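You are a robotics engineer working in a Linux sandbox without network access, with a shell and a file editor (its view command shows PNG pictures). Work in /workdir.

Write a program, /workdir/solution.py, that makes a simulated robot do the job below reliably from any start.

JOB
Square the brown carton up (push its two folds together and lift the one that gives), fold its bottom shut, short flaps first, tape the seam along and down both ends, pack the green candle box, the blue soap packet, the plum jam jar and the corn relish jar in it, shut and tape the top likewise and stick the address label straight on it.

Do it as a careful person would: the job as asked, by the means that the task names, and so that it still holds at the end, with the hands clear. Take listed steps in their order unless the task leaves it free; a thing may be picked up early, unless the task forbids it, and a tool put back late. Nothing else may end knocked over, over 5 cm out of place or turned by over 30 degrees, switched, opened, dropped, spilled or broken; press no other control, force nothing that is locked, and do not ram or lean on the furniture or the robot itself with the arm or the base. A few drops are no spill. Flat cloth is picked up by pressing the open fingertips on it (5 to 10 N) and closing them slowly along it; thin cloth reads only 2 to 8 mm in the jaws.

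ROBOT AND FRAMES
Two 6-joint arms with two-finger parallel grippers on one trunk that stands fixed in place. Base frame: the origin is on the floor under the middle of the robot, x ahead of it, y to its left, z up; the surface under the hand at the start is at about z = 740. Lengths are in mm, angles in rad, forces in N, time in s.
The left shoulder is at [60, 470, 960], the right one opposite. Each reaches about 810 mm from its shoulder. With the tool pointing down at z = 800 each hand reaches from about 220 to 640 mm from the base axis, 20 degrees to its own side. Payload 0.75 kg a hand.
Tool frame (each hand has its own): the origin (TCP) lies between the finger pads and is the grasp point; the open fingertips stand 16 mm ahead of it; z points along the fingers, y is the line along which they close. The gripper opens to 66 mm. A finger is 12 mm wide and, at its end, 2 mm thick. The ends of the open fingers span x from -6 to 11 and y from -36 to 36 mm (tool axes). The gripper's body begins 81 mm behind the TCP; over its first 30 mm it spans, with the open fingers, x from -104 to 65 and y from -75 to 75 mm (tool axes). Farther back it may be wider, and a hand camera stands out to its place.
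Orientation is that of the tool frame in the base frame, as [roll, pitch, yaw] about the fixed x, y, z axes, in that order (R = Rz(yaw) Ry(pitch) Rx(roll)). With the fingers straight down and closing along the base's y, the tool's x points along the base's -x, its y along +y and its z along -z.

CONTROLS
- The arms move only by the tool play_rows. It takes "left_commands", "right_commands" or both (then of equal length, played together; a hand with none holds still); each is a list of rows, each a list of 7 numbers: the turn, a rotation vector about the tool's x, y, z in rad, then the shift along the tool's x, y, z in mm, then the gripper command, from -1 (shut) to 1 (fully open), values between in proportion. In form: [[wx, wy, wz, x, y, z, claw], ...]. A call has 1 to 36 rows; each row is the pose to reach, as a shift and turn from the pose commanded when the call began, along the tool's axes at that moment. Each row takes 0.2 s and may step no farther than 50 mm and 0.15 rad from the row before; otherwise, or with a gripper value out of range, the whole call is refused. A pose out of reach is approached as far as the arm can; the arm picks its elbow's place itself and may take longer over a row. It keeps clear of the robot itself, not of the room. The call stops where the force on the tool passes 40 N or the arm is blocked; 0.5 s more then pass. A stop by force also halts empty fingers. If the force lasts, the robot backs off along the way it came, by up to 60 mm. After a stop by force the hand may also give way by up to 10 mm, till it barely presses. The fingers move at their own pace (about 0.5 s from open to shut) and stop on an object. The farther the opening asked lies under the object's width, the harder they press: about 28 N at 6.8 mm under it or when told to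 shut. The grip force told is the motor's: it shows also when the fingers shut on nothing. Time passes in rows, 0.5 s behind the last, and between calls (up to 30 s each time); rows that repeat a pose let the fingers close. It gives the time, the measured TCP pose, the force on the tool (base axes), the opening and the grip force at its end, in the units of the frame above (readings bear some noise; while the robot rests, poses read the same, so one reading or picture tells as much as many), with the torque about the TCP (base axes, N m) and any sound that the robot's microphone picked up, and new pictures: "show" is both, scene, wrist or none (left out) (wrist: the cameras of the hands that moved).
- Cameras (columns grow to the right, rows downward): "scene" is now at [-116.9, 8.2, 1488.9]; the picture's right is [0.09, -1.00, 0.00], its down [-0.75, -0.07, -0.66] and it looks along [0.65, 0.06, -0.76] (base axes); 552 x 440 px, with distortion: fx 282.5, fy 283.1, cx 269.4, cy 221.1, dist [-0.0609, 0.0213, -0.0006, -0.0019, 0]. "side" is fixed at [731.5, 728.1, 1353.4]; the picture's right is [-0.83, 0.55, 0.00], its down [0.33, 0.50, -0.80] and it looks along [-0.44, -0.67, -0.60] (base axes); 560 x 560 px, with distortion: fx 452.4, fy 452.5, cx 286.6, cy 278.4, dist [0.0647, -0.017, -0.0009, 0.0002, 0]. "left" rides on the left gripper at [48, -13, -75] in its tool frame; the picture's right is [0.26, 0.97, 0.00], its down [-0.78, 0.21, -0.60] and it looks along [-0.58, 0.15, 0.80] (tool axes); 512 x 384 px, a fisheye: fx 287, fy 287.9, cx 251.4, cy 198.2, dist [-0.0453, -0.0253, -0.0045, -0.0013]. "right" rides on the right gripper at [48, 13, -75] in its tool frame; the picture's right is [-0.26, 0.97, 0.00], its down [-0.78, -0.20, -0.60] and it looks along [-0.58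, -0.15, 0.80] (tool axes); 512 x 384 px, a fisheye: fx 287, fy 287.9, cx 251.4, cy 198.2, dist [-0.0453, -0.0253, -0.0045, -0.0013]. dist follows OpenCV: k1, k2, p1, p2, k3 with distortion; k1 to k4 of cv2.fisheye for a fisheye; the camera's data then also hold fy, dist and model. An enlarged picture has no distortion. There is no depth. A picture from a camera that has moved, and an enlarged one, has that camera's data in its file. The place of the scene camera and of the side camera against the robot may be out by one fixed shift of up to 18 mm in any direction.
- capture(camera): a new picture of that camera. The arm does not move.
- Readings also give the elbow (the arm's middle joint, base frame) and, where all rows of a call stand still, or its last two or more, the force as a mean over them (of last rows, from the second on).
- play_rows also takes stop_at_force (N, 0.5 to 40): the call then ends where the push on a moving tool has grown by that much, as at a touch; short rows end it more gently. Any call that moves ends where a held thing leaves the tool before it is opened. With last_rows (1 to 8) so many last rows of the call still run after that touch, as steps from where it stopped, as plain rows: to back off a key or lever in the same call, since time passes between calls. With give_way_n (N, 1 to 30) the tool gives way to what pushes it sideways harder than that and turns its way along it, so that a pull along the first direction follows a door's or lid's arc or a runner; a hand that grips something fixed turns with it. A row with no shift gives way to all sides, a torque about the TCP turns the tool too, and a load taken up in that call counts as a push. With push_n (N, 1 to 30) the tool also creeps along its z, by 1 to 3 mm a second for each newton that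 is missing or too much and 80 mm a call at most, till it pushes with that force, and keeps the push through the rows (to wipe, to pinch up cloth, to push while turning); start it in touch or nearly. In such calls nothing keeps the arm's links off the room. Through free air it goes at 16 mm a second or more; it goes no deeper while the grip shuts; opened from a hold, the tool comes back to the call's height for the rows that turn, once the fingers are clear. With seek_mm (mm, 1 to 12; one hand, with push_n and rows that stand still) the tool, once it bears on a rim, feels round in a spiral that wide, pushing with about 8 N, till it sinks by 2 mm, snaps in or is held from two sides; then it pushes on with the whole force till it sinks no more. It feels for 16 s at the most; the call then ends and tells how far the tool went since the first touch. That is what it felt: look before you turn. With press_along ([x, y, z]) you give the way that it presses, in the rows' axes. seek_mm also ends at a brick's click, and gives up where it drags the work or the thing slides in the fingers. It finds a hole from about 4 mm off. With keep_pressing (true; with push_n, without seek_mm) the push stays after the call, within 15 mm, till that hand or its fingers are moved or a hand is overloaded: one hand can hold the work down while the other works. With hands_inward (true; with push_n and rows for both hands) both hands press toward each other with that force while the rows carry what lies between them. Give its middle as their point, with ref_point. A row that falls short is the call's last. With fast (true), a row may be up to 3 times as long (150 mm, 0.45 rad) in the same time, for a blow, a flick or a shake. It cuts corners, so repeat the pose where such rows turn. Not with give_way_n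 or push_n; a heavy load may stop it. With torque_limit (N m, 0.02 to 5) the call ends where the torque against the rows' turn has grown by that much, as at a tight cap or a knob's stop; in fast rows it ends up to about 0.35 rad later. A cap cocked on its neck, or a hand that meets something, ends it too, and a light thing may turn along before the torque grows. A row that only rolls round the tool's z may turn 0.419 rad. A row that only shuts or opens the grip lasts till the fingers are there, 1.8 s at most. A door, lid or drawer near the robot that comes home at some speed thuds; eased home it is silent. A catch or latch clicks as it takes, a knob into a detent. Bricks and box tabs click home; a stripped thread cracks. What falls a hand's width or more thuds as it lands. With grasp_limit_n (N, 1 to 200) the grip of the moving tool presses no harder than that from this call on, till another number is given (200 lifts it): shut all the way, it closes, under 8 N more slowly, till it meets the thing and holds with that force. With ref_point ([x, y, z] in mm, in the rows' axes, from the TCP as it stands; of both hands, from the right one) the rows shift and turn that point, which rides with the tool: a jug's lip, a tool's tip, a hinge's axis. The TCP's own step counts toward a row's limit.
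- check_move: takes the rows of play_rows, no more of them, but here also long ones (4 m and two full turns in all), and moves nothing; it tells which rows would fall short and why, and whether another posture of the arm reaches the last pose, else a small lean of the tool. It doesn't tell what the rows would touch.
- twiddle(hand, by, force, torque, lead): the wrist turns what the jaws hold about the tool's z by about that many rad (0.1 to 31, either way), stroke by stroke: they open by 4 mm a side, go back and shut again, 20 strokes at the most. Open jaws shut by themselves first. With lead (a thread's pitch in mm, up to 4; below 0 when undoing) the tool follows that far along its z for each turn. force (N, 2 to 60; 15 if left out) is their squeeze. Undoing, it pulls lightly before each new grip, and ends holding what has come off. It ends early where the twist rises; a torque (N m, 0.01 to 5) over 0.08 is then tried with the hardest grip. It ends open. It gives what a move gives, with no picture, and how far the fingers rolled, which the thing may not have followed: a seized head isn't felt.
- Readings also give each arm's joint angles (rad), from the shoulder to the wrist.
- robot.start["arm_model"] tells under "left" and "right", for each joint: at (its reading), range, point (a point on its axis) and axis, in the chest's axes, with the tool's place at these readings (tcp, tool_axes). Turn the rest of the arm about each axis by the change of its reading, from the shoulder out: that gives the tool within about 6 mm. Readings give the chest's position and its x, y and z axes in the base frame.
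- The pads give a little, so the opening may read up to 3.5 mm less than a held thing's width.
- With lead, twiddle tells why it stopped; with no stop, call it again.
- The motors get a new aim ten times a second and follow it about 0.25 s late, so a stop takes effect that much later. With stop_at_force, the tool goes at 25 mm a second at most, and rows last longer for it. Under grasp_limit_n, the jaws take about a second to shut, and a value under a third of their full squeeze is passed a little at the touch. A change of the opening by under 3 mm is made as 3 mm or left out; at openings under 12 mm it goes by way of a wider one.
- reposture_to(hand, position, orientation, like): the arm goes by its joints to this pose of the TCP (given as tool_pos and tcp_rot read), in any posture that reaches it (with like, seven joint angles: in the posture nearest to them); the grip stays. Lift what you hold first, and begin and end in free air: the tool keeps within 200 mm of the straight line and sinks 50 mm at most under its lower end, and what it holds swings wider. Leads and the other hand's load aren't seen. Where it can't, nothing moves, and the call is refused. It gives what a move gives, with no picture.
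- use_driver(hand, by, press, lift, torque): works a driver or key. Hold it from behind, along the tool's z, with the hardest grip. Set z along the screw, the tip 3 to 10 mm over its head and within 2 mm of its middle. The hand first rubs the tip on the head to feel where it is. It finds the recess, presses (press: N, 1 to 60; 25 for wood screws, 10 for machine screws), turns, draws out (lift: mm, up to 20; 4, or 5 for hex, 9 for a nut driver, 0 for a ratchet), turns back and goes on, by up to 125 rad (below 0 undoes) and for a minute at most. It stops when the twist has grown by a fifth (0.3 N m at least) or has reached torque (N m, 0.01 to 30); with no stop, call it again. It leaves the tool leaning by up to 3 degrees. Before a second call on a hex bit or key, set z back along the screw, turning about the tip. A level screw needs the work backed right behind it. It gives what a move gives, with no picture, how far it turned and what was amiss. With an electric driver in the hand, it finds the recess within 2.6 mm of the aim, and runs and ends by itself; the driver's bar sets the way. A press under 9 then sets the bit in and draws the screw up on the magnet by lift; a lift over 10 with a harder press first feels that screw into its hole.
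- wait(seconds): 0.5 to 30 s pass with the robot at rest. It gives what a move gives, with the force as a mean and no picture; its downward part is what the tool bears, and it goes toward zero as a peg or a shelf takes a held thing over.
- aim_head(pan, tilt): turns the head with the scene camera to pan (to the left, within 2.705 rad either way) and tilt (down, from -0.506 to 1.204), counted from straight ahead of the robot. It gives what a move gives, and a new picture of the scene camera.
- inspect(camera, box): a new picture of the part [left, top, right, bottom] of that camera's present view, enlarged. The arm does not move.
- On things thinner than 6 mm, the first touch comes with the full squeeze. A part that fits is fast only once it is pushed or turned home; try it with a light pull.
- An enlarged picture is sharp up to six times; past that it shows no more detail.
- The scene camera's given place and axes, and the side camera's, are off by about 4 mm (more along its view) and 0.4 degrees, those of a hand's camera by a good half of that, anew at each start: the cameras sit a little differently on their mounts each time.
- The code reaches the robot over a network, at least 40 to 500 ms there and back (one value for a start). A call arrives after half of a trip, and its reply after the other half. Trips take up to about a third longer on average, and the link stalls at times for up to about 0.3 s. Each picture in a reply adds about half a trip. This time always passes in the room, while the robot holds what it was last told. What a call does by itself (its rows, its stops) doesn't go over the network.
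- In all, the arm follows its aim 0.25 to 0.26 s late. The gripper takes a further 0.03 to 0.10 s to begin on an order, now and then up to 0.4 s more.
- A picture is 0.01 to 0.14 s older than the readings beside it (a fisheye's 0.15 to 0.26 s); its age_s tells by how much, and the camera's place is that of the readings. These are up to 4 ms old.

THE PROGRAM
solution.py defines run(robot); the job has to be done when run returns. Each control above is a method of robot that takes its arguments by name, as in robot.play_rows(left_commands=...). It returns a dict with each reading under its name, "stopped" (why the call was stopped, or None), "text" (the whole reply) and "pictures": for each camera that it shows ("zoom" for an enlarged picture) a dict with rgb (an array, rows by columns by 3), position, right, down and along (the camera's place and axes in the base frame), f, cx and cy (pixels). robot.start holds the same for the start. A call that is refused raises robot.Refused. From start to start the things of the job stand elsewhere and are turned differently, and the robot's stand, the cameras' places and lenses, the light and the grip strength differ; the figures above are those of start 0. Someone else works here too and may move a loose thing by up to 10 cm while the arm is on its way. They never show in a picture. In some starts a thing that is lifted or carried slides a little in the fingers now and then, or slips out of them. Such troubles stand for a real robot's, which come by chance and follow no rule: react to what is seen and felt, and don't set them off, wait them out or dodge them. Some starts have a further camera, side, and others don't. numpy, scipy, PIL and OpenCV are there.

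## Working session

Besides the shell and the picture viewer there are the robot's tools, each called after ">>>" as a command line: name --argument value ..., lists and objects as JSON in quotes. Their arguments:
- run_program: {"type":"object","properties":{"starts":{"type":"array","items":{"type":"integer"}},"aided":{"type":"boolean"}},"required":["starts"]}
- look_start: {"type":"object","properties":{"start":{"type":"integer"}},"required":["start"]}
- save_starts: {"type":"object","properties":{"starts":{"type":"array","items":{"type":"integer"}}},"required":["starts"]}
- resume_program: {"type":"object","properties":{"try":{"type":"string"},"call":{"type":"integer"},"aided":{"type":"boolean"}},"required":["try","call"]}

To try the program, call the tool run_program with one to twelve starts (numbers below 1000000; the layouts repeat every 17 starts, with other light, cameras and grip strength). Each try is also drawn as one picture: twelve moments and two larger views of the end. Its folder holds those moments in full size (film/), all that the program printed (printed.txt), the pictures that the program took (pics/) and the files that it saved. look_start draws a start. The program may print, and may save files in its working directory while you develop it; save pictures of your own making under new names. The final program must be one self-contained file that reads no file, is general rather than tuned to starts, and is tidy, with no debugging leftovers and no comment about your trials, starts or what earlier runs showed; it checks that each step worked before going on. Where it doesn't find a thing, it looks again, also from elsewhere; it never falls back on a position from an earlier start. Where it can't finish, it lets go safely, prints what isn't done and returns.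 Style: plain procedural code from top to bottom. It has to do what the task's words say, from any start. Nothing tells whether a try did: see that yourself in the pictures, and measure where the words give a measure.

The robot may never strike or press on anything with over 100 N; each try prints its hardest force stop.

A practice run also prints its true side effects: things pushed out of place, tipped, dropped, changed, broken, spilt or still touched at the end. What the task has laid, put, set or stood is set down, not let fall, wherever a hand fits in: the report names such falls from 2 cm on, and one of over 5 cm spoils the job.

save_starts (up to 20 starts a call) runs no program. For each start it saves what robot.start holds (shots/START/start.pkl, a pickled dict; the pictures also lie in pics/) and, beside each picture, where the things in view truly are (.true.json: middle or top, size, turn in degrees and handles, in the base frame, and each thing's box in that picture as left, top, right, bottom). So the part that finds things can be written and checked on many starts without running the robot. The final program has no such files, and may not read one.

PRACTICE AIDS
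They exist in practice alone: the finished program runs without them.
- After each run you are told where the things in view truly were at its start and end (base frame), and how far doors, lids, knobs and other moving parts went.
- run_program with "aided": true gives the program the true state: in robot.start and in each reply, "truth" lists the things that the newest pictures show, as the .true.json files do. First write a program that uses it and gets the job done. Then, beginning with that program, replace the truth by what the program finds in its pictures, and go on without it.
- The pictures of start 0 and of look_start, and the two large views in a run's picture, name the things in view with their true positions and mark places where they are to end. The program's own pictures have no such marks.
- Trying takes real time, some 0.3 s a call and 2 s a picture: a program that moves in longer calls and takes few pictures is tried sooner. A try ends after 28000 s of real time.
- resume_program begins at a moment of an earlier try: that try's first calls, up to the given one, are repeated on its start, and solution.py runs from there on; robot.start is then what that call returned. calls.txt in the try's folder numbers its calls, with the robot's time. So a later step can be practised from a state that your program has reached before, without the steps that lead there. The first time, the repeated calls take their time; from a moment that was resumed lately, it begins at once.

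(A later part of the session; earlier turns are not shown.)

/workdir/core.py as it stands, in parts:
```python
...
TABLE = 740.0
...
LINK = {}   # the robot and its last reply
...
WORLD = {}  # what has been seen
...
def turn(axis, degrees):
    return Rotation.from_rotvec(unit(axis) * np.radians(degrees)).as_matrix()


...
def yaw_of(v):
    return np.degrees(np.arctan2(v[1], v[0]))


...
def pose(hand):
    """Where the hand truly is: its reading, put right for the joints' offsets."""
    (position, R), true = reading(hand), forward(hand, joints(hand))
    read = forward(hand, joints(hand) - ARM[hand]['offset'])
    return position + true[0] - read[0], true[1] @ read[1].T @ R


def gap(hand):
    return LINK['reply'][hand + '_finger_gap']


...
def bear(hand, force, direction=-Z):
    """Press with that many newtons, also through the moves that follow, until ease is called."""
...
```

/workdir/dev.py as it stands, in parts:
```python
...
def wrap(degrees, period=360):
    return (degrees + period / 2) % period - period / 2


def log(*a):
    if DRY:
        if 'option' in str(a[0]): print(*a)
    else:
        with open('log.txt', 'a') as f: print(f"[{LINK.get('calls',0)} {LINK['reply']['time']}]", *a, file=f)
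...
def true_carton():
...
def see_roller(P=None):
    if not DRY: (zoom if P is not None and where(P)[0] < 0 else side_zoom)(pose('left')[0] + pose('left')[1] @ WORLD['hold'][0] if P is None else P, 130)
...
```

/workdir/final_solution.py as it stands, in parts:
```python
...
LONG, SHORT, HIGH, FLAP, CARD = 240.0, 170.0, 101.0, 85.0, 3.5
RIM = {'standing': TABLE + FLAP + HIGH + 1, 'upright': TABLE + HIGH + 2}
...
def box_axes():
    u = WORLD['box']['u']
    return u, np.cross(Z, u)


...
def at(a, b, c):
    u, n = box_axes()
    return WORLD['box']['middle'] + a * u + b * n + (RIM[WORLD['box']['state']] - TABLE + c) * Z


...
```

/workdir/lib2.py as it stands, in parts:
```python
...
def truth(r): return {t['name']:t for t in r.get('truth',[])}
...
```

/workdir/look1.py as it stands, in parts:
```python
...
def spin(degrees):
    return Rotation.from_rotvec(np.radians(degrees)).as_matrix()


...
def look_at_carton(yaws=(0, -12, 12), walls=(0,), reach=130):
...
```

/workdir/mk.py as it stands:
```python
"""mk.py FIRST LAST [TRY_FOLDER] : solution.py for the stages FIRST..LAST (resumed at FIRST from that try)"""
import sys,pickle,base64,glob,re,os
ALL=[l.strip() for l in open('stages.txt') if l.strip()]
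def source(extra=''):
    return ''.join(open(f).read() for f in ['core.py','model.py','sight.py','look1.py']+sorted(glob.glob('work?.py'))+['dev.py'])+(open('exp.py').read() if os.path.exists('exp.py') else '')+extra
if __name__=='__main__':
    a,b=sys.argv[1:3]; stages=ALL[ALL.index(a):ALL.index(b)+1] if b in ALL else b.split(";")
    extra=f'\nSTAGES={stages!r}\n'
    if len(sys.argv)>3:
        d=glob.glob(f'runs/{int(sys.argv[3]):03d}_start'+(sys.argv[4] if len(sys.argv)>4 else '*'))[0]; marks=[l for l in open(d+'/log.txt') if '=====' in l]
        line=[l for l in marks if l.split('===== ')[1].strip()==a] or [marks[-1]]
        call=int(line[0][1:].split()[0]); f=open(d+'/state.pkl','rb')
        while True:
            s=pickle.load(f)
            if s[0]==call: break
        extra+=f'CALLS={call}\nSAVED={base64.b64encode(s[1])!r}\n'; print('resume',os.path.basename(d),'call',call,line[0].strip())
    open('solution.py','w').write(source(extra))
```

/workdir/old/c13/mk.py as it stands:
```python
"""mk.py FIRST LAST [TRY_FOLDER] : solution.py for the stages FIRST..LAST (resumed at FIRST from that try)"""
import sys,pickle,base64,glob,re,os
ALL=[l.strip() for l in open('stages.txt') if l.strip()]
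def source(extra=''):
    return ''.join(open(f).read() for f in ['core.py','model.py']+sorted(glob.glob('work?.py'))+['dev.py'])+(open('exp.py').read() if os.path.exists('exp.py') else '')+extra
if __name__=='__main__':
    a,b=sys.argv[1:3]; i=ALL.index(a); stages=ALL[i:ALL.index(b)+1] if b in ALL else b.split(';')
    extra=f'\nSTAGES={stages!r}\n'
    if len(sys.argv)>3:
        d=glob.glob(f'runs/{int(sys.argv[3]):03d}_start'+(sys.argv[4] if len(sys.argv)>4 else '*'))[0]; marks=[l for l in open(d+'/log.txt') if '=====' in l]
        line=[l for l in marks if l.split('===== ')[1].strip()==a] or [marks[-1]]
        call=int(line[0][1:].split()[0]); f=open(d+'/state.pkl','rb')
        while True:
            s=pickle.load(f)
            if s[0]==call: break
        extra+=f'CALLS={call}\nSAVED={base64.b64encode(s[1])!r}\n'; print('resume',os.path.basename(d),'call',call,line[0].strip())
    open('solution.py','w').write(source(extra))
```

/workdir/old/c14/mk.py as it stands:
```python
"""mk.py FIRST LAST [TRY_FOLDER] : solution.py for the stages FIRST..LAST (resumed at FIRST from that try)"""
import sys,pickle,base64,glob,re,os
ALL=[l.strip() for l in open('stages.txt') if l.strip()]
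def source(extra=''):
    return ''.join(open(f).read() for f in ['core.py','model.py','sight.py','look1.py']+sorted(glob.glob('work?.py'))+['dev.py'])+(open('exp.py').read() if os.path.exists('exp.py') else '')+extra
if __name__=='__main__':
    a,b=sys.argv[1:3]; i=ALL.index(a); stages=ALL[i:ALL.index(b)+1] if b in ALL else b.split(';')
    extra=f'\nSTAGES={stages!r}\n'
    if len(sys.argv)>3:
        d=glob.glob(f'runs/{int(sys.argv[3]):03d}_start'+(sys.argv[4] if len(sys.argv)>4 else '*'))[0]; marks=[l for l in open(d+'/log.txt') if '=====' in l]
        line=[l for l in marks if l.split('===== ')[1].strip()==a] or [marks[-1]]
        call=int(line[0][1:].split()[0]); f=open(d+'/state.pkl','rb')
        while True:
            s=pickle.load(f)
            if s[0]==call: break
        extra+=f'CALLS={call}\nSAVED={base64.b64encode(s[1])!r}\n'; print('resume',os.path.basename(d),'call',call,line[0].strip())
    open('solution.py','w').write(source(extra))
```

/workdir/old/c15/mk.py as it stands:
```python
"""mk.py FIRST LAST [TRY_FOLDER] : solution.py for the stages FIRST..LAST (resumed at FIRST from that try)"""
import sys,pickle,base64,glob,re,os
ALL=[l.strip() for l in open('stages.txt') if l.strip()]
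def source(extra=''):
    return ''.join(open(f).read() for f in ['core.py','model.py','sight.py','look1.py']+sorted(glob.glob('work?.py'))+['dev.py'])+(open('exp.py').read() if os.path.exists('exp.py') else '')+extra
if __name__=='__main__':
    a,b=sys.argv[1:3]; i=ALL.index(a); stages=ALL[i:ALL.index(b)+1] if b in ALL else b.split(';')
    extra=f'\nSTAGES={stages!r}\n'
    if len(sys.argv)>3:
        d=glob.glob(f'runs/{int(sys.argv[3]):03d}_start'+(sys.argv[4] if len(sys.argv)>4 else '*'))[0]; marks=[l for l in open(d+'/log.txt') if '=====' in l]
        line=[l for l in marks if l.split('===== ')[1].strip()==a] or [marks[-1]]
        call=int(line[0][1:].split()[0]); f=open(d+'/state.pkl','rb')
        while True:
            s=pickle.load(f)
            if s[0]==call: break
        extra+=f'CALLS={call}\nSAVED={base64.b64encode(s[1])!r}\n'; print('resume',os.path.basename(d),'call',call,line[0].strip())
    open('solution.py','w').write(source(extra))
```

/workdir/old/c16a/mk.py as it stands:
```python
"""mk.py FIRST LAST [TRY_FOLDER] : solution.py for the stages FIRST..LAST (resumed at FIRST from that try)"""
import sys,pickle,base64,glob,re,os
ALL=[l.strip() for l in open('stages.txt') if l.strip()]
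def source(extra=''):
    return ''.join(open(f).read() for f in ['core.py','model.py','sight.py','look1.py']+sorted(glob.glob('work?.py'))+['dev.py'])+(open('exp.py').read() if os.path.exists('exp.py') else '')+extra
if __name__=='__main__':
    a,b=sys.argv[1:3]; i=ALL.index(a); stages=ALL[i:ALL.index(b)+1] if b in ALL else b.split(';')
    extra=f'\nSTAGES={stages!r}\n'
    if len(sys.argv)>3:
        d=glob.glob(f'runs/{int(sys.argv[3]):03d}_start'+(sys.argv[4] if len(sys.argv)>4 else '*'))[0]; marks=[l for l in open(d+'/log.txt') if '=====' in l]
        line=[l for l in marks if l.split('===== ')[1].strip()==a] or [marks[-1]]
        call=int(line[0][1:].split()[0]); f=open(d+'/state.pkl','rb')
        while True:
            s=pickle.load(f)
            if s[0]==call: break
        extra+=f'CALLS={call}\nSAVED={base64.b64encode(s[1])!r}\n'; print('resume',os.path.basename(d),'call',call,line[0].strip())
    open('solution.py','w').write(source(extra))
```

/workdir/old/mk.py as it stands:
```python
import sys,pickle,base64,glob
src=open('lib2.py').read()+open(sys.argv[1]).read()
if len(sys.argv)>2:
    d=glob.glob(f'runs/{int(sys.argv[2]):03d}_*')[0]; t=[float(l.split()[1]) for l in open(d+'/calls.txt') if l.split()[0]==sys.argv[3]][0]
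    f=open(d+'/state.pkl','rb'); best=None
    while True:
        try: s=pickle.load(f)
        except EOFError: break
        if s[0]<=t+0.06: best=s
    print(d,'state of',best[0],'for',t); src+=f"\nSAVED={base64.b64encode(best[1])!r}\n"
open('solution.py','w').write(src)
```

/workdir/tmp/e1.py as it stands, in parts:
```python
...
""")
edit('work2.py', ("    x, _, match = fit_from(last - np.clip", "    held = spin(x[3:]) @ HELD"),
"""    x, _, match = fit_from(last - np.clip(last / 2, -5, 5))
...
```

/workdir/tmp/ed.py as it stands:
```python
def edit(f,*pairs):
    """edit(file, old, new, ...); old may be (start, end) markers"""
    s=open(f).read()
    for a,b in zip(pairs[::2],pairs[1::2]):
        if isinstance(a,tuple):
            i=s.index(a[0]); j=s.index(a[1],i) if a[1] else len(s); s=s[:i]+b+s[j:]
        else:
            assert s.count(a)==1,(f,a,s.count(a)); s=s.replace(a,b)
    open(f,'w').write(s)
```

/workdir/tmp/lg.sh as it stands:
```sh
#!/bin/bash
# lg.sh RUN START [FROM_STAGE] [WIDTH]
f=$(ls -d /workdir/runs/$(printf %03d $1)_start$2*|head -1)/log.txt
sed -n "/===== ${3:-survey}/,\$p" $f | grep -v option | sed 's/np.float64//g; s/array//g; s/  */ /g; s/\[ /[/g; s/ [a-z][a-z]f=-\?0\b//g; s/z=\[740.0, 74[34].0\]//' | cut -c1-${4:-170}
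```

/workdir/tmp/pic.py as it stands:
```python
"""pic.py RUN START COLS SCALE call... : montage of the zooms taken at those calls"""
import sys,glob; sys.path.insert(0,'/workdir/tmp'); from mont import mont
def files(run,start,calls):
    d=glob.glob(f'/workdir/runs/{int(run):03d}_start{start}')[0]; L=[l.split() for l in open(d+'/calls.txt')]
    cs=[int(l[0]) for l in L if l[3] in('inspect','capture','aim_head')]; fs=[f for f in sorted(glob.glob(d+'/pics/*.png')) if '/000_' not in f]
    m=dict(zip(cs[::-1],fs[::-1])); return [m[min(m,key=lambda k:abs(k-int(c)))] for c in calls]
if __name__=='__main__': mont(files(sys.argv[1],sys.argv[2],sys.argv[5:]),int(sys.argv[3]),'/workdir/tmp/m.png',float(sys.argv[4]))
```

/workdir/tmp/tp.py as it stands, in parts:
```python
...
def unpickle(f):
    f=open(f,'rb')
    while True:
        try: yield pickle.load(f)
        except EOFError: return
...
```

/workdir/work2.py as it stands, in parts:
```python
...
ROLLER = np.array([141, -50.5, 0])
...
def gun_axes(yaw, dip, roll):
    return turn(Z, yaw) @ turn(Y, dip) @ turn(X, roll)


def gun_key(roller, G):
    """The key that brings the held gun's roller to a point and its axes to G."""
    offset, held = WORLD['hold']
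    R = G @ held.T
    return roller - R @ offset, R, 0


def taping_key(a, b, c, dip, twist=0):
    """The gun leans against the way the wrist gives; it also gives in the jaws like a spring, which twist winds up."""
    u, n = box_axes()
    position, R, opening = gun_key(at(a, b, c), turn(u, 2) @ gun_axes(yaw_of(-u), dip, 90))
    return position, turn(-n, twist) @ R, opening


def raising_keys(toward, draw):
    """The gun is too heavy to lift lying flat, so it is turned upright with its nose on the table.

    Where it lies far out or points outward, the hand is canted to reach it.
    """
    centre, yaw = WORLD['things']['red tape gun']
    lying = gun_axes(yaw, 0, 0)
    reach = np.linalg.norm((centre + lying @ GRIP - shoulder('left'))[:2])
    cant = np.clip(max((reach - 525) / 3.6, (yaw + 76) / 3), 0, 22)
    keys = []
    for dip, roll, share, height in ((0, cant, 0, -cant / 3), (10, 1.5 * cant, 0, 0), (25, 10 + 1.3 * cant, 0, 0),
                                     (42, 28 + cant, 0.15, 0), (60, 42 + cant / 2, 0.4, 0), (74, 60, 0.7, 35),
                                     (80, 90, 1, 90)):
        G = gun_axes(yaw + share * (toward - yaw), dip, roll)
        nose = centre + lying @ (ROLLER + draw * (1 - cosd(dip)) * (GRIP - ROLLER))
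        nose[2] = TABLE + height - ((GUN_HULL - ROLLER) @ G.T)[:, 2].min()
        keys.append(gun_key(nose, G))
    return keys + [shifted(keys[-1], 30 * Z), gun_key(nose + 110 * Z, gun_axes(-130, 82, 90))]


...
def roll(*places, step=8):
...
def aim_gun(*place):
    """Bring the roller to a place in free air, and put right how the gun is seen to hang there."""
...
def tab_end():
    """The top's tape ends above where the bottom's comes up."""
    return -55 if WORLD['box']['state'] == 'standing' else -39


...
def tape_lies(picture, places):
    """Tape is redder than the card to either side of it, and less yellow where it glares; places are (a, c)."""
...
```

```bash
cd /workdir; bash tmp/lg.sh 98 79 tape_near_end 150 | grep -v '!!' | sed -n '1,14p;24,70p'
```

```text
[219 373.9] ===== tape_near_end()
[219 373.9] ===== tape_near_end()
[220 380.1] roller [-160. 24. 10.] lag [2, 0, 17] F [-4, -5, 4] 21.7 
[227 385.7] held [6. -3. -1. -4. 4. 1.] m 0.62 roller [-168. 17. -23.] err c [-8. 5. -6.] h [-7. 2. -7.]
[230 388.1] held [8. -3. -1. -4. 4. 1.] m 0.66 roller [-163. 1. -21.] err c [-7. 4. -7.] h [-7. 1. -8.]
[231 390.7] roller [-141. 3. -54.] lag [0, 0, -1] F [4, 6, 6] 21.7 
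[232 392.7] roller [-92. 6. -33.] lag [12, -4, -4] F [6, -2, 9] 25.1 heard: rip
[233 395.3] roller [-93. 6. -19.] lag [12, -5, -3] F [6, 0, 8] 24.8 
[234 397.9] roller [-93. 6. -5.] lag [11, -4, -2] F [7, 0, 9] 24.8 
[235 400.6] roller [-93. 6. 11.] lag [12, -4, -3] F [6, 0, 8] 24.5 
[236 403.2] roller [-116. 5. 25.] lag [-1, -1, -1] F [4, 6, 6] 21.7 
[236 403.2] ===== tape_along()
[236 403.2] ===== tape_along()
[237 403.2] look [369. 1.] yaw 44 wall 89 m 0.77 err [-6. -1. 0. 1.] bbf=90 fbf=90 lbf=92 rbf=91
[254 417.0] roller [-110. 5. 5.] lag [-1, 0, -7] F [2, 1, -3] 21.7 heard: snap, rip
[255 417.9] roller [-110. 4. 5.] lag [-1, 0, -11] F [1, 1, -5] 21.7 
[256 418.7] roller [-111. 3. 4.] lag [-1, -1, -15] F [2, 1, -8] 21.7 
[257 419.5] roller [-111. 1. 5.] lag [-2, -1, -19] F [1, 2, -8] 21.7 
[258 420.9] roller [-92. 3. 5.] lag [-1, -3, -19] F [4, 5, -3] 21.7 heard: rip
[260 425.8] roller [-50. 3. 5.] lag [-2, -3, -19] F [4, 5, -2] 21.7 heard: rip
[261 427.6] roller [-10. 3. 5.] lag [-1, -3, -19] F [2, 5, -2] 21.7 heard: rip
[262 429.4] roller [32. 3. 5.] lag [-1, -3, -19] F [2, 5, -3] 21.7 heard: rip
[263 431.3] roller [76. 4. 5.] lag [-2, -4, -19] F [0, 5, -2] 21.7 heard: rip, rip
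[264 433.1] roller [118. 1. 5.] lag [-1, -1, -19] F [1, -4, -3] 21.7 heard: rip
[264 433.1] ===== tape_far_end()
[264 433.1] ===== tape_far_end()
[265 433.1] look [376. 3.] yaw 46 wall 88 m 0.82 err [-3. -2. 2. -0.] bbf=90 fbf=90 lbf=96 rbf=93
[267 439.6] look [376. 3.] yaw 46 wall 88 m 0.80 err [-3. -2. 2. -1.] bbf=90 fbf=90 lbf=96 rbf=93
[272 445.9] roller [125. 0. 32.] lag [-3, -1, -3] F [1, 0, 7] 21.7 
[273 451.7] roller [156. -4. 21.] lag [-5, 1, -5] F [4, -4, 2] 21.7 
[274 451.7] held [17. -1. -6. 1. -12. 1.] m 0.46 roller [168. -13. 14.] err c [-3. 2. 0.] h [-3. 4. 0.]
[277 454.0] held [14. 2. -4. 1. -12. 2.] m 0.45 roller [155. -2. -1.] err c [1. -0. -4.] h [1. 3. -2.]
[280 456.0] held [11. 3. -2. 0. -12. 1.] m 0.45 roller [155. -1. 7.] err c [4. -1. -5.] h [4. 1. -5.]
[281 459.0] roller [119. 0. 8.] lag [-2, -1, -5] F [-4, 4, 6] 21.7 
[282 459.9] roller [118. 0. 8.] lag [-1, 0, -5] F [-4, 4, 6] 21.7 
[283 463.5] roller [119. -1. 7.] lag [-2, -1, -9] F [-3, 4, 5] 21.7 
[284 464.3] roller [119. -1. 7.] lag [-2, -1, -9] F [-4, 4, 5] 21.7 
[285 467.9] roller [147. -3. -9.] lag [-29, -10, -7] F [-16, 4, 6] 21.7 heard: rip
[286 468.7] roller [147. -4. -9.] lag [-29, -10, -7] F [-16, 5, 6] 21.7 
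[287 471.9] roller [145. -5. -56.] lag [-27, -7, -6] F [-9, -4, 1] 21.7 heard: rip, rip
[289 482.5] roller [128. -2. -36.] lag [-15, -5, -7] F [-9, 3, 4] 23.2 heard: snap
[290 485.6] roller [160. 31. 50.] lag [1, -2, 1] F [-1, 0, 7] 23.6 
[291 486.8] ===== put_gun_back()
[291 486.8] ===== put_gun_back()
[294 490.5] held [17. 2. -7. 1. -11. 4.] m 0.55 roller [387. 189. 20.] err c [-5. 6. -0.] h [2. 4. -2.]
[299 504.8] ===== log(seam_taped())
[306 526.8] look [377. 5.] yaw 46 wall 89 m 0.85 err [-8. 0. -1. 1.] 
[306 526.8] tape [1. 1. 1. 11. 9. 9. 9. 10. 10. 9. 8. 8. 8. 8. 8. 8. 8. 8. 7.]
[306 526.8] tape [21. 20. 20.]
[306 526.8] False
[306 526.8] ===== end
[306 526.8] END
[307 526.8] true [386. 6.] yaw 47 wall 89 
[308 526.8] true [386. 6.] yaw 47 wall 89 
```

```bash
cd /workdir && export OMP_NUM_THREADS=1; ls runs/098_start79/pics | head -40 | tr '\n' ' '; python3 tmp/pic.py 98 79 2 1.3 230 237 306 308
```

```text
265_zoom.json 265_zoom.png 268_zoom.json 268_zoom.png 276_zoom.json 276_zoom.png 280_zoom.json 280_zoom.png 283_zoom.json 283_zoom.png 286_zoom.json 286_zoom.png 305_zoom.json 305_zoom.png 308_zoom.json 308_zoom.png 315_zoom.json 315_zoom.png 318_zoom.json 318_zoom.png 321_zoom.json 321_zoom.png 337_zoom.json 337_zoom.png 347_left.json 347_left.png 350_zoom.json 350_zoom.png 351_zoom.json 351_zoom.png 352_zoom.json 352_zoom.png 
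```

View /workdir/tmp/m.png

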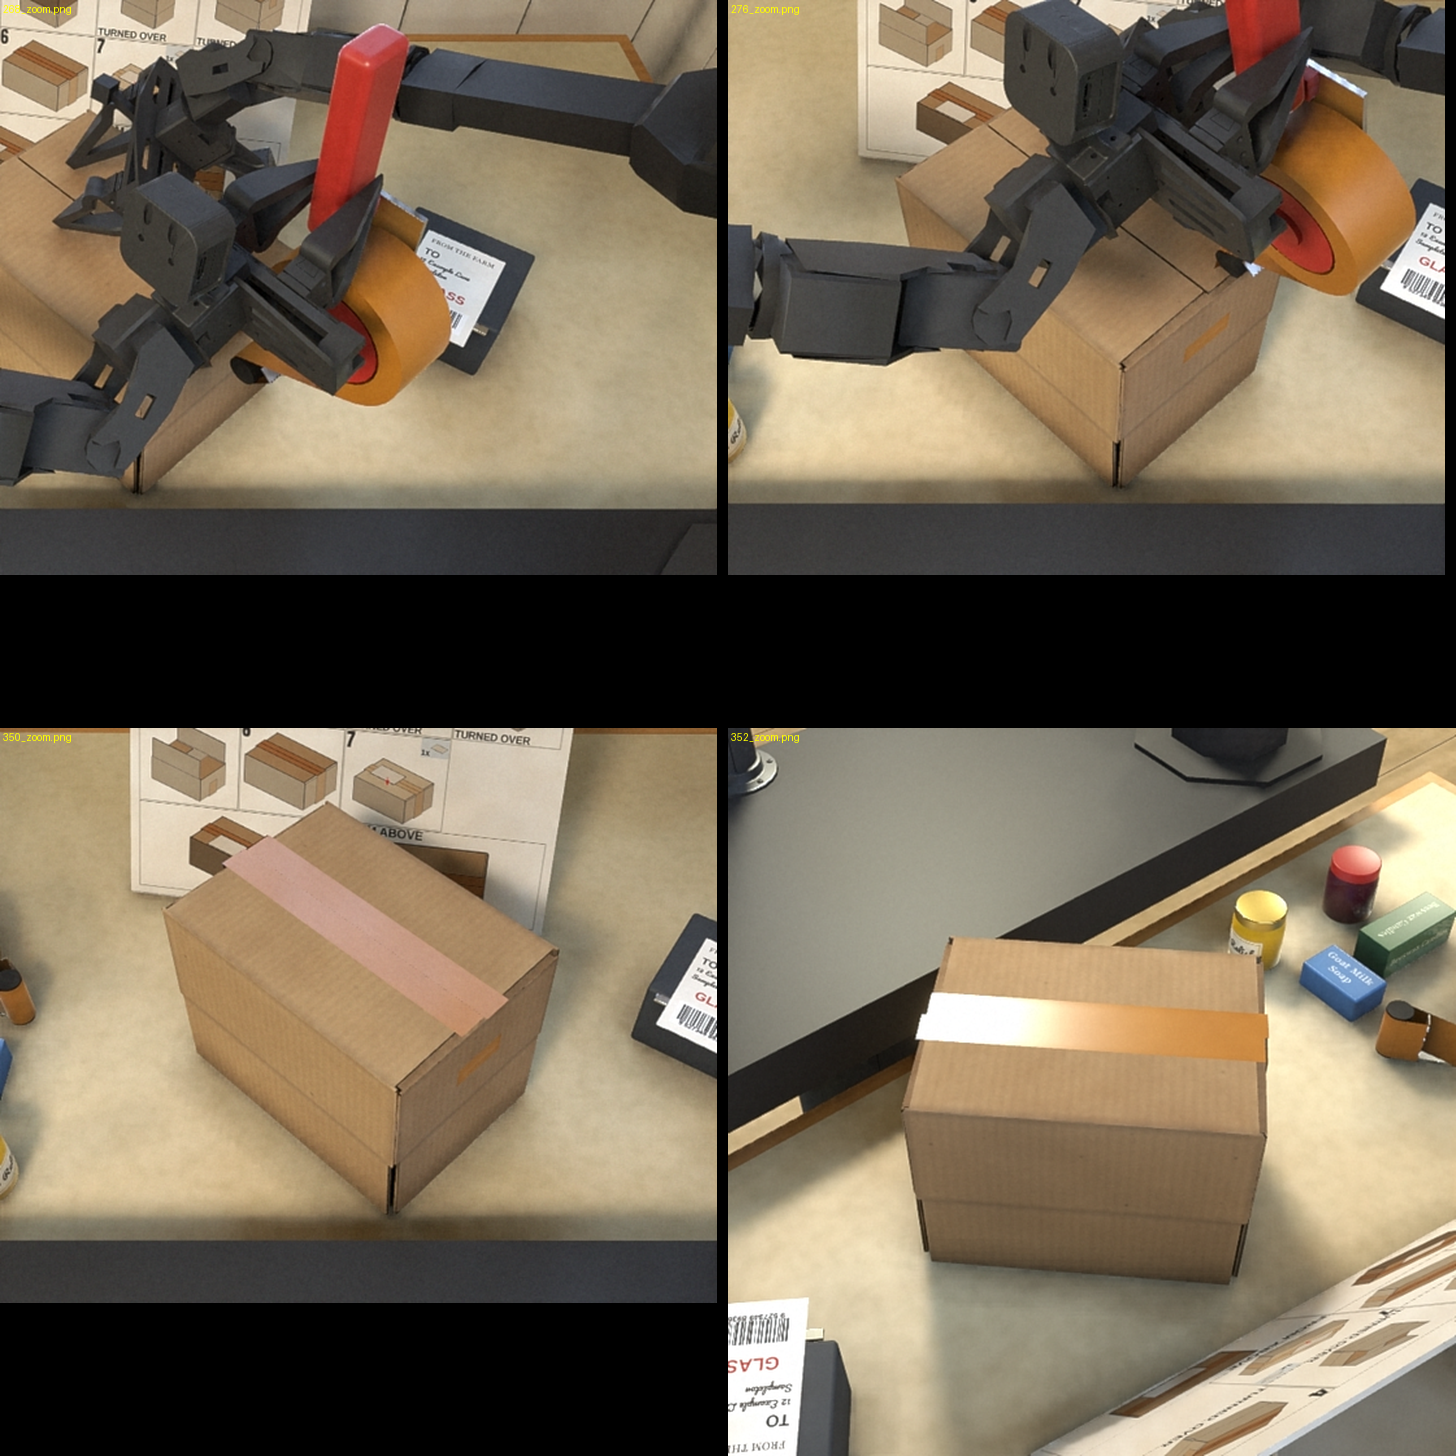

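```bash
cd /workdir && python3 - <<'EOF'
import sys; sys.path.insert(0,'tmp')
from tp import *
for c,st,tr,arms,box in unpickle('runs/098_start79/truth.pkl'):
    if c in (230,):
        for t in tr:
            if t['name'] in('red tape gun','brown carton'): print(t)
EOF
ls exp.py
```

```text
{'name': 'brown carton', 'centre': [316.0, 65.0, 876.0], 'size': [240.0, 101.0, 4.0], 'yaw': -136.0, 'tilt': 90, 'foot_top_z': [826.0, 927.0]}
{'name': 'red tape gun', 'centre': [231.0, -142.0, 1056.0], 'size': [307.0, 125.0, 58.0], 'yaw': -110.0, 'tilt': 91, 'foot_top_z': [900.0, 1212.0], 'handles': [[246.0, -127.0, 1149.0]]}
```

```bash
cd /workdir && cat > exp.py <<'EOF'

def true_gun():
    from scipy.optimize import least_squares
    see_roller(at(-125,0,-20)); T={t['name']:t for t in LINK['last_truth']}; t=T['red tape gun']; m,u,wall,_=true_carton(); M=np.array([u,np.cross(Z,u),Z])
    G0=pose('left')[1]@WORLD['hold'][1]; c=np.array(t['centre']); h=np.array(t['handles'][0])
    def res(r):
        G=spin(r)@G0; return np.r_[G@[-93.3,-17.2,0]-(h-c), np.degrees(np.arccos(G[2,2]))-t['tilt'], wrap(yaw_of(G[:,0])-t['yaw'])*min(1,np.hypot(*G[:2,0])*5), r/50]
    G=spin(least_squares(res,np.zeros(3)).x)@G0; P=M@(c+G@ROLLER-m)-[0,0,RIM[WORLD['box']['state']]-TABLE]; z=M@G[:,2]; x=M@G[:,0]
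    log('      TRUE roller',P.round(1),'axis',np.degrees(np.arcsin(z[[0,2]])).round(1),'dip',np.degrees(np.arctan2(-x[2],-x[0])).round(1),'box',m[:2].round(),yaw_of(u).round(),T['brown carton']['tilt'], 'torque', (M@LINK['reply']['left_wrist_torque']*100).round())
def exp():
    roll((40, 170, 50, 85), (-120, 120, 50, 90), (-165, 20, 25, 90), step=25)
    bear('right', 21)
    aim_gun(-165, 3, -20, 87)
    for c,b in ((-35,3),(-15,3),(-52,-3)):
        roll((-150, b, c, 87), (-135, b, c, 87)); true_gun()
        for tw in (0,4,8,12,16,21,26):
            h=roll((-127, b, c, 87, tw), step=4); true_gun()
            if 'rip' in h: break
        roll((-150, b, c, 87))
    roll((-128, 3, 7, 87), (-116, 5, 24, 86), step=4); true_gun()
EOF
python3 mk.py 'tape_near_end()' 'exp()' 97 79
```

```text
resume 097_start79 call 219 [219 373.9] ===== tape_near_end()
```

>>> resume_program --try "097_start79" --call 219 --aided true

```text
start 79: the program ran to its end; ended at 417 s after 47 calls; force stops 0; side effects: farm carton back bottom is still touched; farm carton front bottom is still touched; farm tape gun is still touched; picture: runs/099_start79/film.png
truly, at the start (base frame, mm): brown carton middle [322.0, 52.0, 742.0], turned -80.0 degrees; green candle box middle [359.0, 437.0, 760.0], turned -92.0 degrees; brown carton inside top [278.0, 45.0, 828.0], turned -80.0 degrees; blue soap packet middle [363.0, 340.0, 755.0], turned -1.0 degrees; plum jam jar middle [282.0, 440.0, 773.0], turned -179.0 degrees; corn relish jar middle [273.0, 312.0, 773.0], turned -25.0 degrees; address label middle [407.0, -308.0, 815.0], turned -123.0 degrees; red tape gun middle [517.0, 445.0, 769.0], turned -100.0 degrees; brown carton front bottom flap middle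 [229.0, 37.0, 742.0], turned to 0.0 degrees (shut 90.0, open 0.0); brown carton left wall middle [316.0, 87.0, 749.0], turned to 2.0 degrees (shut 90.0, open 0.0); brown carton left bottom flap middle [227.0, 72.0, 749.0], turned to 0.0 degrees (shut 90.0, open 0.0); brown carton back wall middle [351.0, -115.0, 752.0], turned to 178.0 degrees (shut 90.0, open 0.0); brown carton back bottom flap middle [258.0, -131.0, 752.0], turned to 0.0 degrees (shut 90.0, open 0.0); brown carton right wall middle [356.0, -150.0, 745.0], turned to 2.0 degrees (shut 90.0, open 0.0); brown carton front top flap middle [414.0, 68.0, 742.0], turned to 0.0 degrees (shut 90.0, open 0.0); brown carton right bottom flap middle [268.0, -165.0, 745.0], turned to -0.0 degrees (shut 90.0, open 0.0)
truly, at the end (base frame, mm): brown carton middle [316.0, 64.0, 876.0], turned -135.0 degrees; green candle box middle [359.0, 437.0, 760.0], turned -92.0 degrees; brown carton inside top [376.0, 3.0, 921.0], turned -135.0 degrees; blue soap packet middle [363.0, 340.0, 755.0], turned -1.0 degrees; plum jam jar middle [282.0, 440.0, 773.0], turned -179.0 degrees; corn relish jar middle [273.0, 312.0, 773.0], turned -25.0 degrees; address label middle [407.0, -308.0, 815.0], turned -123.0 degrees; brown carton left bottom flap middle [431.0, 57.0, 922.0], turned to 92.0 degrees (shut 90.0, open 0.0); brown carton back bottom flap middle [405.0, -31.0, 927.0], turned to 90.1 degrees (shut 90.0, open 0.0); brown carton front bottom flap middle [346.0, 34.0, 927.0], turned to 90.4 degrees (shut 90.0, open 0.0); red tape gun middle [269.0, -112.0, 1094.0], turned -71.0 degrees; brown carton left wall middle [462.0, 87.0, 876.0], turned to 88.8 degrees (shut 90.0, open 0.0); brown carton back wall middle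 [435.0, -62.0, 876.0], turned to 91.2 degrees (shut 90.0, open 0.0); brown carton right bottom flap middle [320.0, -54.0, 922.0], turned to 91.1 degrees (shut 90.0, open 0.0); brown carton left top flap middle [462.0, 86.0, 787.0], turned to 0.2 degrees (shut 90.0, open 0.0); brown carton right wall middle [288.0, -84.0, 876.0], turned to 88.8 degrees (shut 90.0, open 0.0)
truly, parts that move: brown carton front bottom flap turns from 90 (shut) to 0 (open) degrees: 0 at the start, 0 to 90.4 on the way, 90.4 at the end; brown carton left wall turns from 90 (shut) to 0 (open) degrees: 2 at the start, 2 to 88.8 on the way, 88.8 at the end; brown carton left bottom flap turns from 90 (shut) to 0 (open) degrees: 0 at the start, 0 to 92 on the way, 92 at the end; brown carton back wall turns from 90 (shut) to 0 (open) degrees: 178 at the start, 91.2 to 178 on the way, 91.2 at the end; brown carton back bottom flap turns from 90 (shut) to 0 (open) degrees: 0 at the start, 0 to 90.1 on the way, 90.1 at the end; brown carton right wall turns from 90 (shut) to 0 (open) degrees: 2 at the start, 2 to 88.8 on the way, 88.8 at the end; brown carton front top flap turns from 90 (shut) to 0 (open) degrees: 0 at the start, 0 to 0 on the way, 0 at the end; brown carton right bottom flap turns from 90 (shut) to 0 (open) degrees: -0 at the start, -0 to 91.1 on the way, 91.1 at the end
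done 416.2
```

```bash
cd /workdir && bash tmp/lg.sh 99 79 exp 150 | grep -v '!!'
```

```text
[219 373.9] ===== exp()
[220 380.1] roller [-160. 24. 9.] lag [2, 0, 17] F [-4, -5, 4] 21.7 
[228 386.4] held [6. -4. -1. -4. 4. 2.] m 0.64 roller [-169. 17. -23.] err c [-8. 5. -6.] h [-7. 1. -7.]
[231 388.6] held [8. -2. -1. -4. 4. 1.] m 0.69 roller [-165. 1. -23.] err c [-8. 4. -7.] h [-7. 1. -8.]
[232 390.6] roller [-141. 3. -35.] lag [3, -2, 0] F [6, 6, 6] 21.7 
[233 390.6] TRUE roller [-136.3 -1.4 -163.3] axis [2.1 -0.9] dip 87.2 box [376. 2.] 45.0 90 torque [8. 13. -1.]
[234 391.9] roller [-140. 4. -34.] lag [6, -3, -1] F [7, 6, 6] 21.7 
[235 391.9] TRUE roller [-138. -3.5 -162.6] axis [6.7 -1.5] dip 85.2 box [376. 2.] 45.0 90 torque [6. 43. 12.]
[236 392.8] roller [-134. 6. -33.] lag [8, -5, -1] F [9, 5, 6] 22.0 heard: rip
[237 392.8] TRUE roller [-139. -4.3 -163.2] axis [7.2 -1.9] dip 85.7 box [376. 2.] 45.0 90 torque [-13. 88. 12.]
[238 394.2] roller [-149. 3. -36.] lag [-2, -1, 1] F [-4, -4, 3] 21.7 
[239 395.8] roller [-138. 3. -14.] lag [1, -2, -1] F [4, 6, 6] 21.7 
[240 395.8] TRUE roller [-136.2 -6.6 -143.6] axis [3.1 -2.5] dip 86.4 box [376. 1.] 45.0 90 torque [-14. 1. 8.]
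[241 397.0] roller [-138. 5. -14.] lag [5, -3, -1] F [7, 5, 6] 21.7 
[242 397.0] TRUE roller [-136.5 -6.5 -143.4] axis [4.9 -2.6] dip 85.2 box [376. 1.] 45.0 90 torque [-16. 39. 13.]
[243 398.0] roller [-135. 6. -14.] lag [9, -5, -1] F [8, 5, 5] 21.7 heard: rip
[244 398.0] TRUE roller [-138. -5.8 -143.8] axis [5.8 -2.8] dip 86.1 box [376. 1.] 45.0 90 torque [-10. 89. 13.]
[245 399.4] roller [-148. 3. -16.] lag [-2, -1, 2] F [-4, -5, 3] 21.7 
[246 401.4] roller [-138. -1. -52.] lag [1, -2, 0] F [5, 7, 6] 21.7 heard: snap
[247 401.4] TRUE roller [-137.2 -16.3 -181.6] axis [6.7 -3. ] dip 86.2 box [376. 1.] 45.0 90 torque [8. 2. 2.]
[248 402.6] roller [-137. -1. -52.] lag [5, -3, -1] F [6, 5, 6] 21.7 
[249 402.6] TRUE roller [-138.2 -14.9 -181.5] axis [5.2 -3.3] dip 84.9 box [376. 1.] 45.0 90 torque [26. 37. -4.]
[250 403.6] roller [-134. 0. -51.] lag [9, -5, 0] F [9, 6, 8] 22.0 
[251 403.6] TRUE roller [-136. -12.1 -181.4] axis [4.9 -3. ] dip 86.6 box [376. 1.] 45.0 90 torque [-10. 91. 7.]
[252 404.6] roller [-123. 1. -49.] lag [11, -5, -1] F [8, 4, 7] 22.6 
[253 404.6] TRUE roller [-138.2 -17. -181.1] axis [8.7 -3.8] dip 86.4 box [376. 1.] 45.0 90 torque [-5. 97. 9.]
[254 405.7] roller [-111. 1. -46.] lag [12, -6, -1] F [9, 5, 7] 23.6 
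[255 405.7] TRUE roller [-139.3 -21.2 -182.5] axis [9.2 -5.3] dip 86.5 box [376. 1.] 45.0 90 torque [-10. 109. 7.]
[256 406.7] roller [-100. 1. -43.] lag [13, -6, -1] F [10, 5, 7] 24.5 
[257 406.7] TRUE roller [-139.1 -23. -182.1] axis [7.5 -6.2] dip 86.8 box [376. 1.] 45.0 90 torque [-6. 118. 5.]
[258 407.9] roller [-86. 1. -38.] lag [15, -7, -1] F [11, 5, 6] 25.7 
[259 407.9] TRUE roller [-137.9 -24.8 -182.5] axis [7.5 -6.9] dip 87.3 box [376. 1.] 45.0 90 torque [-6. 139. -2.]
[260 409.2] roller [-75. 2. -31.] lag [17, -8, -2] F [12, 5, 7] 27.0 
[261 409.2] TRUE roller [-139.5 -24.8 -182.9] axis [8.4 -7.2] dip 87.8 box [376. 1.] 45.0 90 torque [2. 151. 3.]
[262 411.2] roller [-148. -3. -53.] lag [-2, 0, 1] F [-4, -5, 2] 21.7 
[263 416.2] roller [-117. 6. 25.] lag [0, -2, -1] F [4, 5, 6] 21.7 
[264 416.2] TRUE roller [-117.3 -31.2 -111.2] axis [2.3 -10. ] dip 85.2 box [376. 1.] 45.0 90 torque [-1. -6. 12.]
[264 416.2] ===== end
[264 416.2] END
[265 416.2] true [376. 1.] yaw 45 wall 89 bbf=90 fbf=90 lbf=92 rbf=91
[266 416.2] true [376. 1.] yaw 45 wall 89 bbf=90 fbf=90 lbf=92 rbf=91
```

```bash
cd /workdir
cat > tmp/e2.py <<'EOF'
import sys; sys.path.insert(0,'tmp')
from ed import edit
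edit('work2.py', ("def taping_key", "def raising_keys"), '''def taping_key(a, b, c, dip, twist=0, swing=0):
    """The gun leans against the way the wrist gives; it also gives in the jaws like a spring, which twist winds up."""
    u, n = box_axes()
    position, R, opening = gun_key(at(a, b, c), turn(u, 2) @ gun_axes(yaw_of(-u) + swing, dip, 90))
    return position, turn(-n, twist) @ R, opening


''')
edit('exp.py', ("    for c,b in", None), '''    c=tab_end(); SW=7
    roll((-158, 3, c, 87, 0, SW), (-140, 3, c, 87, 0, SW)); true_gun(); free=gap('left')
    for twist in range(3, 22, 3):
        roll((-127, 3, c, 87, twist, SW), step=4); true_gun()
        if gap('left') > free + 0.7: break
    for c in (-40,-27,-15,-5):
        roll((-127, 3, c, 87, twist, SW), step=4); true_gun()
    roll((-128, 3, 7, 87), (-116, 5, 24, 86), step=4); true_gun()
    log(tape_lies(look_at_carton(),[(-LONG/2-CARD,c) for c in (-10,-30,-50)]))
''')
EOF
python3 tmp/e2.py; python3 mk.py 'tape_near_end()' 'exp()' 97 79
```

```text
resume 097_start79 call 219 [219 373.9] ===== tape_near_end()
```

>>> resume_program --try "097_start79" --call 219 --aided true

```text
start 79: the program ran to its end; ended at 404 s after 33 calls; force stops 0; side effects: farm carton back bottom is still touched; farm carton front bottom is still touched; farm tape gun is still touched; picture: runs/100_start79/film.png
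truly, at the start (base frame, mm): brown carton middle [322.0, 52.0, 742.0], turned -80.0 degrees; green candle box middle [359.0, 437.0, 760.0], turned -92.0 degrees; brown carton inside top [278.0, 45.0, 828.0], turned -80.0 degrees; blue soap packet middle [363.0, 340.0, 755.0], turned -1.0 degrees; plum jam jar middle [282.0, 440.0, 773.0], turned -179.0 degrees; corn relish jar middle [273.0, 312.0, 773.0], turned -25.0 degrees; address label middle [407.0, -308.0, 815.0], turned -123.0 degrees; red tape gun middle [517.0, 445.0, 769.0], turned -100.0 degrees; brown carton front bottom flap middle [229.0, 37.0, 742.0], turned to 0.0 degrees (shut 90.0, open 0.0); brown carton left wall middle [316.0, 87.0, 749.0], turned to 2.0 degrees (shut 90.0, open 0.0); brown carton left bottom flap middle [227.0, 72.0, 749.0], turned to 0.0 degrees (shut 90.0, open 0.0); brown carton back wall middle [351.0, -115.0, 752.0], turned to 178.0 degrees (shut 90.0, open 0.0); brown carton back bottom flap middle [258.0, -131.0, 752.0], turned to 0.0 degrees (shut 90.0, open 0.0); brown carton right wall middle [356.0, -150.0, 745.0], turned to 2.0 degrees (shut 90.0, open 0.0); brown carton front top flap middle [414.0, 68.0, 742.0], turned to 0.0 degrees (shut 90.0, open 0.0); brown carton right bottom flap middle [268.0, -165.0, 745.0], turned to -0.0 degrees (shut 90.0, open 0.0)
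truly, at the end (base frame, mm): brown carton middle [316.0, 64.0, 876.0], turned -135.0 degrees; green candle box middle [359.0, 437.0, 760.0], turned -92.0 degrees; brown carton inside top [376.0, 3.0, 921.0], turned -135.0 degrees; blue soap packet middle [363.0, 340.0, 755.0], turned -1.0 degrees; plum jam jar middle [282.0, 440.0, 773.0], turned -179.0 degrees; corn relish jar middle [273.0, 312.0, 773.0], turned -25.0 degrees; address label middle [407.0, -308.0, 815.0], turned -123.0 degrees; brown carton left bottom flap middle [431.0, 57.0, 922.0], turned to 92.0 degrees (shut 90.0, open 0.0); brown carton back bottom flap middle [405.0, -31.0, 927.0], turned to 90.1 degrees (shut 90.0, open 0.0); brown carton front bottom flap middle [346.0, 34.0, 927.0], turned to 90.4 degrees (shut 90.0, open 0.0); red tape gun middle [263.0, -106.0, 1103.0], turned -108.0 degrees; brown carton left wall middle [462.0, 87.0, 876.0], turned to 88.8 degrees (shut 90.0, open 0.0); brown carton back wall middle [435.0, -62.0, 876.0], turned to 91.2 degrees (shut 90.0, open 0.0); brown carton right bottom flap middle [320.0, -54.0, 922.0], turned to 91.1 degrees (shut 90.0, open 0.0); brown carton left top flap middle [462.0, 87.0, 787.0], turned to 0.2 degrees (shut 90.0, open 0.0); brown carton right wall middle [288.0, -84.0, 876.0], turned to 88.8 degrees (shut 90.0, open 0.0)
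truly, parts that move: brown carton front bottom flap turns from 90 (shut) to 0 (open) degrees: 0 at the start, 0 to 90.4 on the way, 90.4 at the end; brown carton left wall turns from 90 (shut) to 0 (open) degrees: 2 at the start, 2 to 88.8 on the way, 88.8 at the end; brown carton left bottom flap turns from 90 (shut) to 0 (open) degrees: 0 at the start, 0 to 92 on the way, 92 at the end; brown carton back wall turns from 90 (shut) to 0 (open) degrees: 178 at the start, 91.2 to 178 on the way, 91.2 at the end; brown carton back bottom flap turns from 90 (shut) to 0 (open) degrees: 0 at the start, 0 to 90.1 on the way, 90.1 at the end; brown carton right wall turns from 90 (shut) to 0 (open) degrees: 2 at the start, 2 to 88.8 on the way, 88.8 at the end; brown carton front top flap turns from 90 (shut) to 0 (open) degrees: 0 at the start, 0 to 0 on the way, 0 at the end; brown carton right bottom flap turns from 90 (shut) to 0 (open) degrees: -0 at the start, -0 to 91.1 on the way, 91.1 at the end
done 403.6
```

```bash
cd /workdir && bash tmp/lg.sh 100 79 exp 150 | grep -v '!!'
```

```text
[219 373.9] ===== exp()
[220 380.1] roller [-160. 24. 9.] lag [2, 0, 17] F [-4, -5, 4] 21.7 
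[228 386.4] held [6. -4. -1. -4. 4. 2.] m 0.64 roller [-169. 17. -23.] err c [-8. 5. -6.] h [-7. 1. -7.]
[231 388.6] held [8. -3. -1. -5. 4. 1.] m 0.74 roller [-165. 2. -21.] err c [-7. 5. -7.] h [-7. 1. -8.]
[232 391.2] roller [-143. 4. -54.] lag [1, -2, -2] F [5, 6, 6] 21.7 
[233 391.2] TRUE roller [-136.7 -3.3 -182. ] axis [-3.1 -1. ] dip 87.6 box [376. 2.] 45.0 90 torque [8. 1. -5.]
[234 392.9] roller [-136. 5. -52.] lag [10, -5, -3] F [9, 6, 6] 21.7 heard: rip
[235 392.9] TRUE roller [-137.1 -4.8 -181.8] axis [2. -1.8] dip 86.3 box [376. 2.] 45.0 90 torque [-11. 85. 7.]
[236 393.9] roller [-130. 5. -51.] lag [11, -6, -3] F [8, 4, 6] 22.3 
[237 393.9] TRUE roller [-138.8 -3.5 -181.9] axis [-0.7 -2. ] dip 86.2 box [376. 2.] 45.0 90 torque [7. 91. 0.]
[238 394.9] roller [-121. 5. -50.] lag [12, -6, -3] F [9, 4, 7] 22.9 
[239 394.9] TRUE roller [-136.1 -1.9 -181.4] axis [-1.3 -1.9] dip 87.0 box [376. 1.] 45.0 90 torque [4. 97. 4.]
[240 396.4] roller [-119. 7. -36.] lag [9, -6, -1] F [6, 0, 9] 22.9 heard: rip
[241 396.4] TRUE roller [-135.1 -1.6 -168.7] axis [-0.1 -1.7] dip 86.6 box [376. 1.] 45.0 90 torque [-13. 91. -4.]
[242 398.1] roller [-119. 7. -24.] lag [9, -6, -1] F [5, -1, 8] 22.9 
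[243 398.1] TRUE roller [-136.1 -4.1 -156.9] axis [2.5 -1.9] dip 86.2 box [376. 1.] 45.0 90 torque [-10. 93. -3.]
[244 399.4] roller [-119. 7. -12.] lag [9, -6, -1] F [5, -1, 8] 22.9 heard: rip
[245 399.4] TRUE roller [-137.7 -4.4 -145.2] axis [1.3 -2.1] dip 85.8 box [376. 1.] 45.0 90 torque [-16. 91. -3.]
[246 400.8] roller [-111. 5. 6.] lag [6, -6, -8] F [4, 0, 5] 22.9 heard: rip
[247 400.8] TRUE roller [-129.5 -6.6 -127.2] axis [-0. -3.1] dip 87.1 box [376. 1.] 45.0 90 torque [-21. 54. 8.]
[248 403.6] roller [-117. 6. 27.] lag [2, -2, -3] F [5, 6, 5] 21.7 
[249 403.6] TRUE roller [-116.3 -4.5 -104.2] axis [3.1 -2.5] dip 85.6 box [376. 1.] 45.0 90 torque [-11. -9. 9.]
[250 403.6] look [370. 1.] yaw 44 wall 89 m 0.69 err [-7. -1. -1. 0.] bbf=90 fbf=90 lbf=92 rbf=91
[250 403.6] tape [2. 9. 13.]
[250 403.6] False
[250 403.6] ===== end
[250 403.6] END
[251 403.6] true [376. 1.] yaw 45 wall 89 bbf=90 fbf=90 lbf=92 rbf=91
[252 403.6] true [376. 1.] yaw 45 wall 89 bbf=90 fbf=90 lbf=92 rbf=91
```

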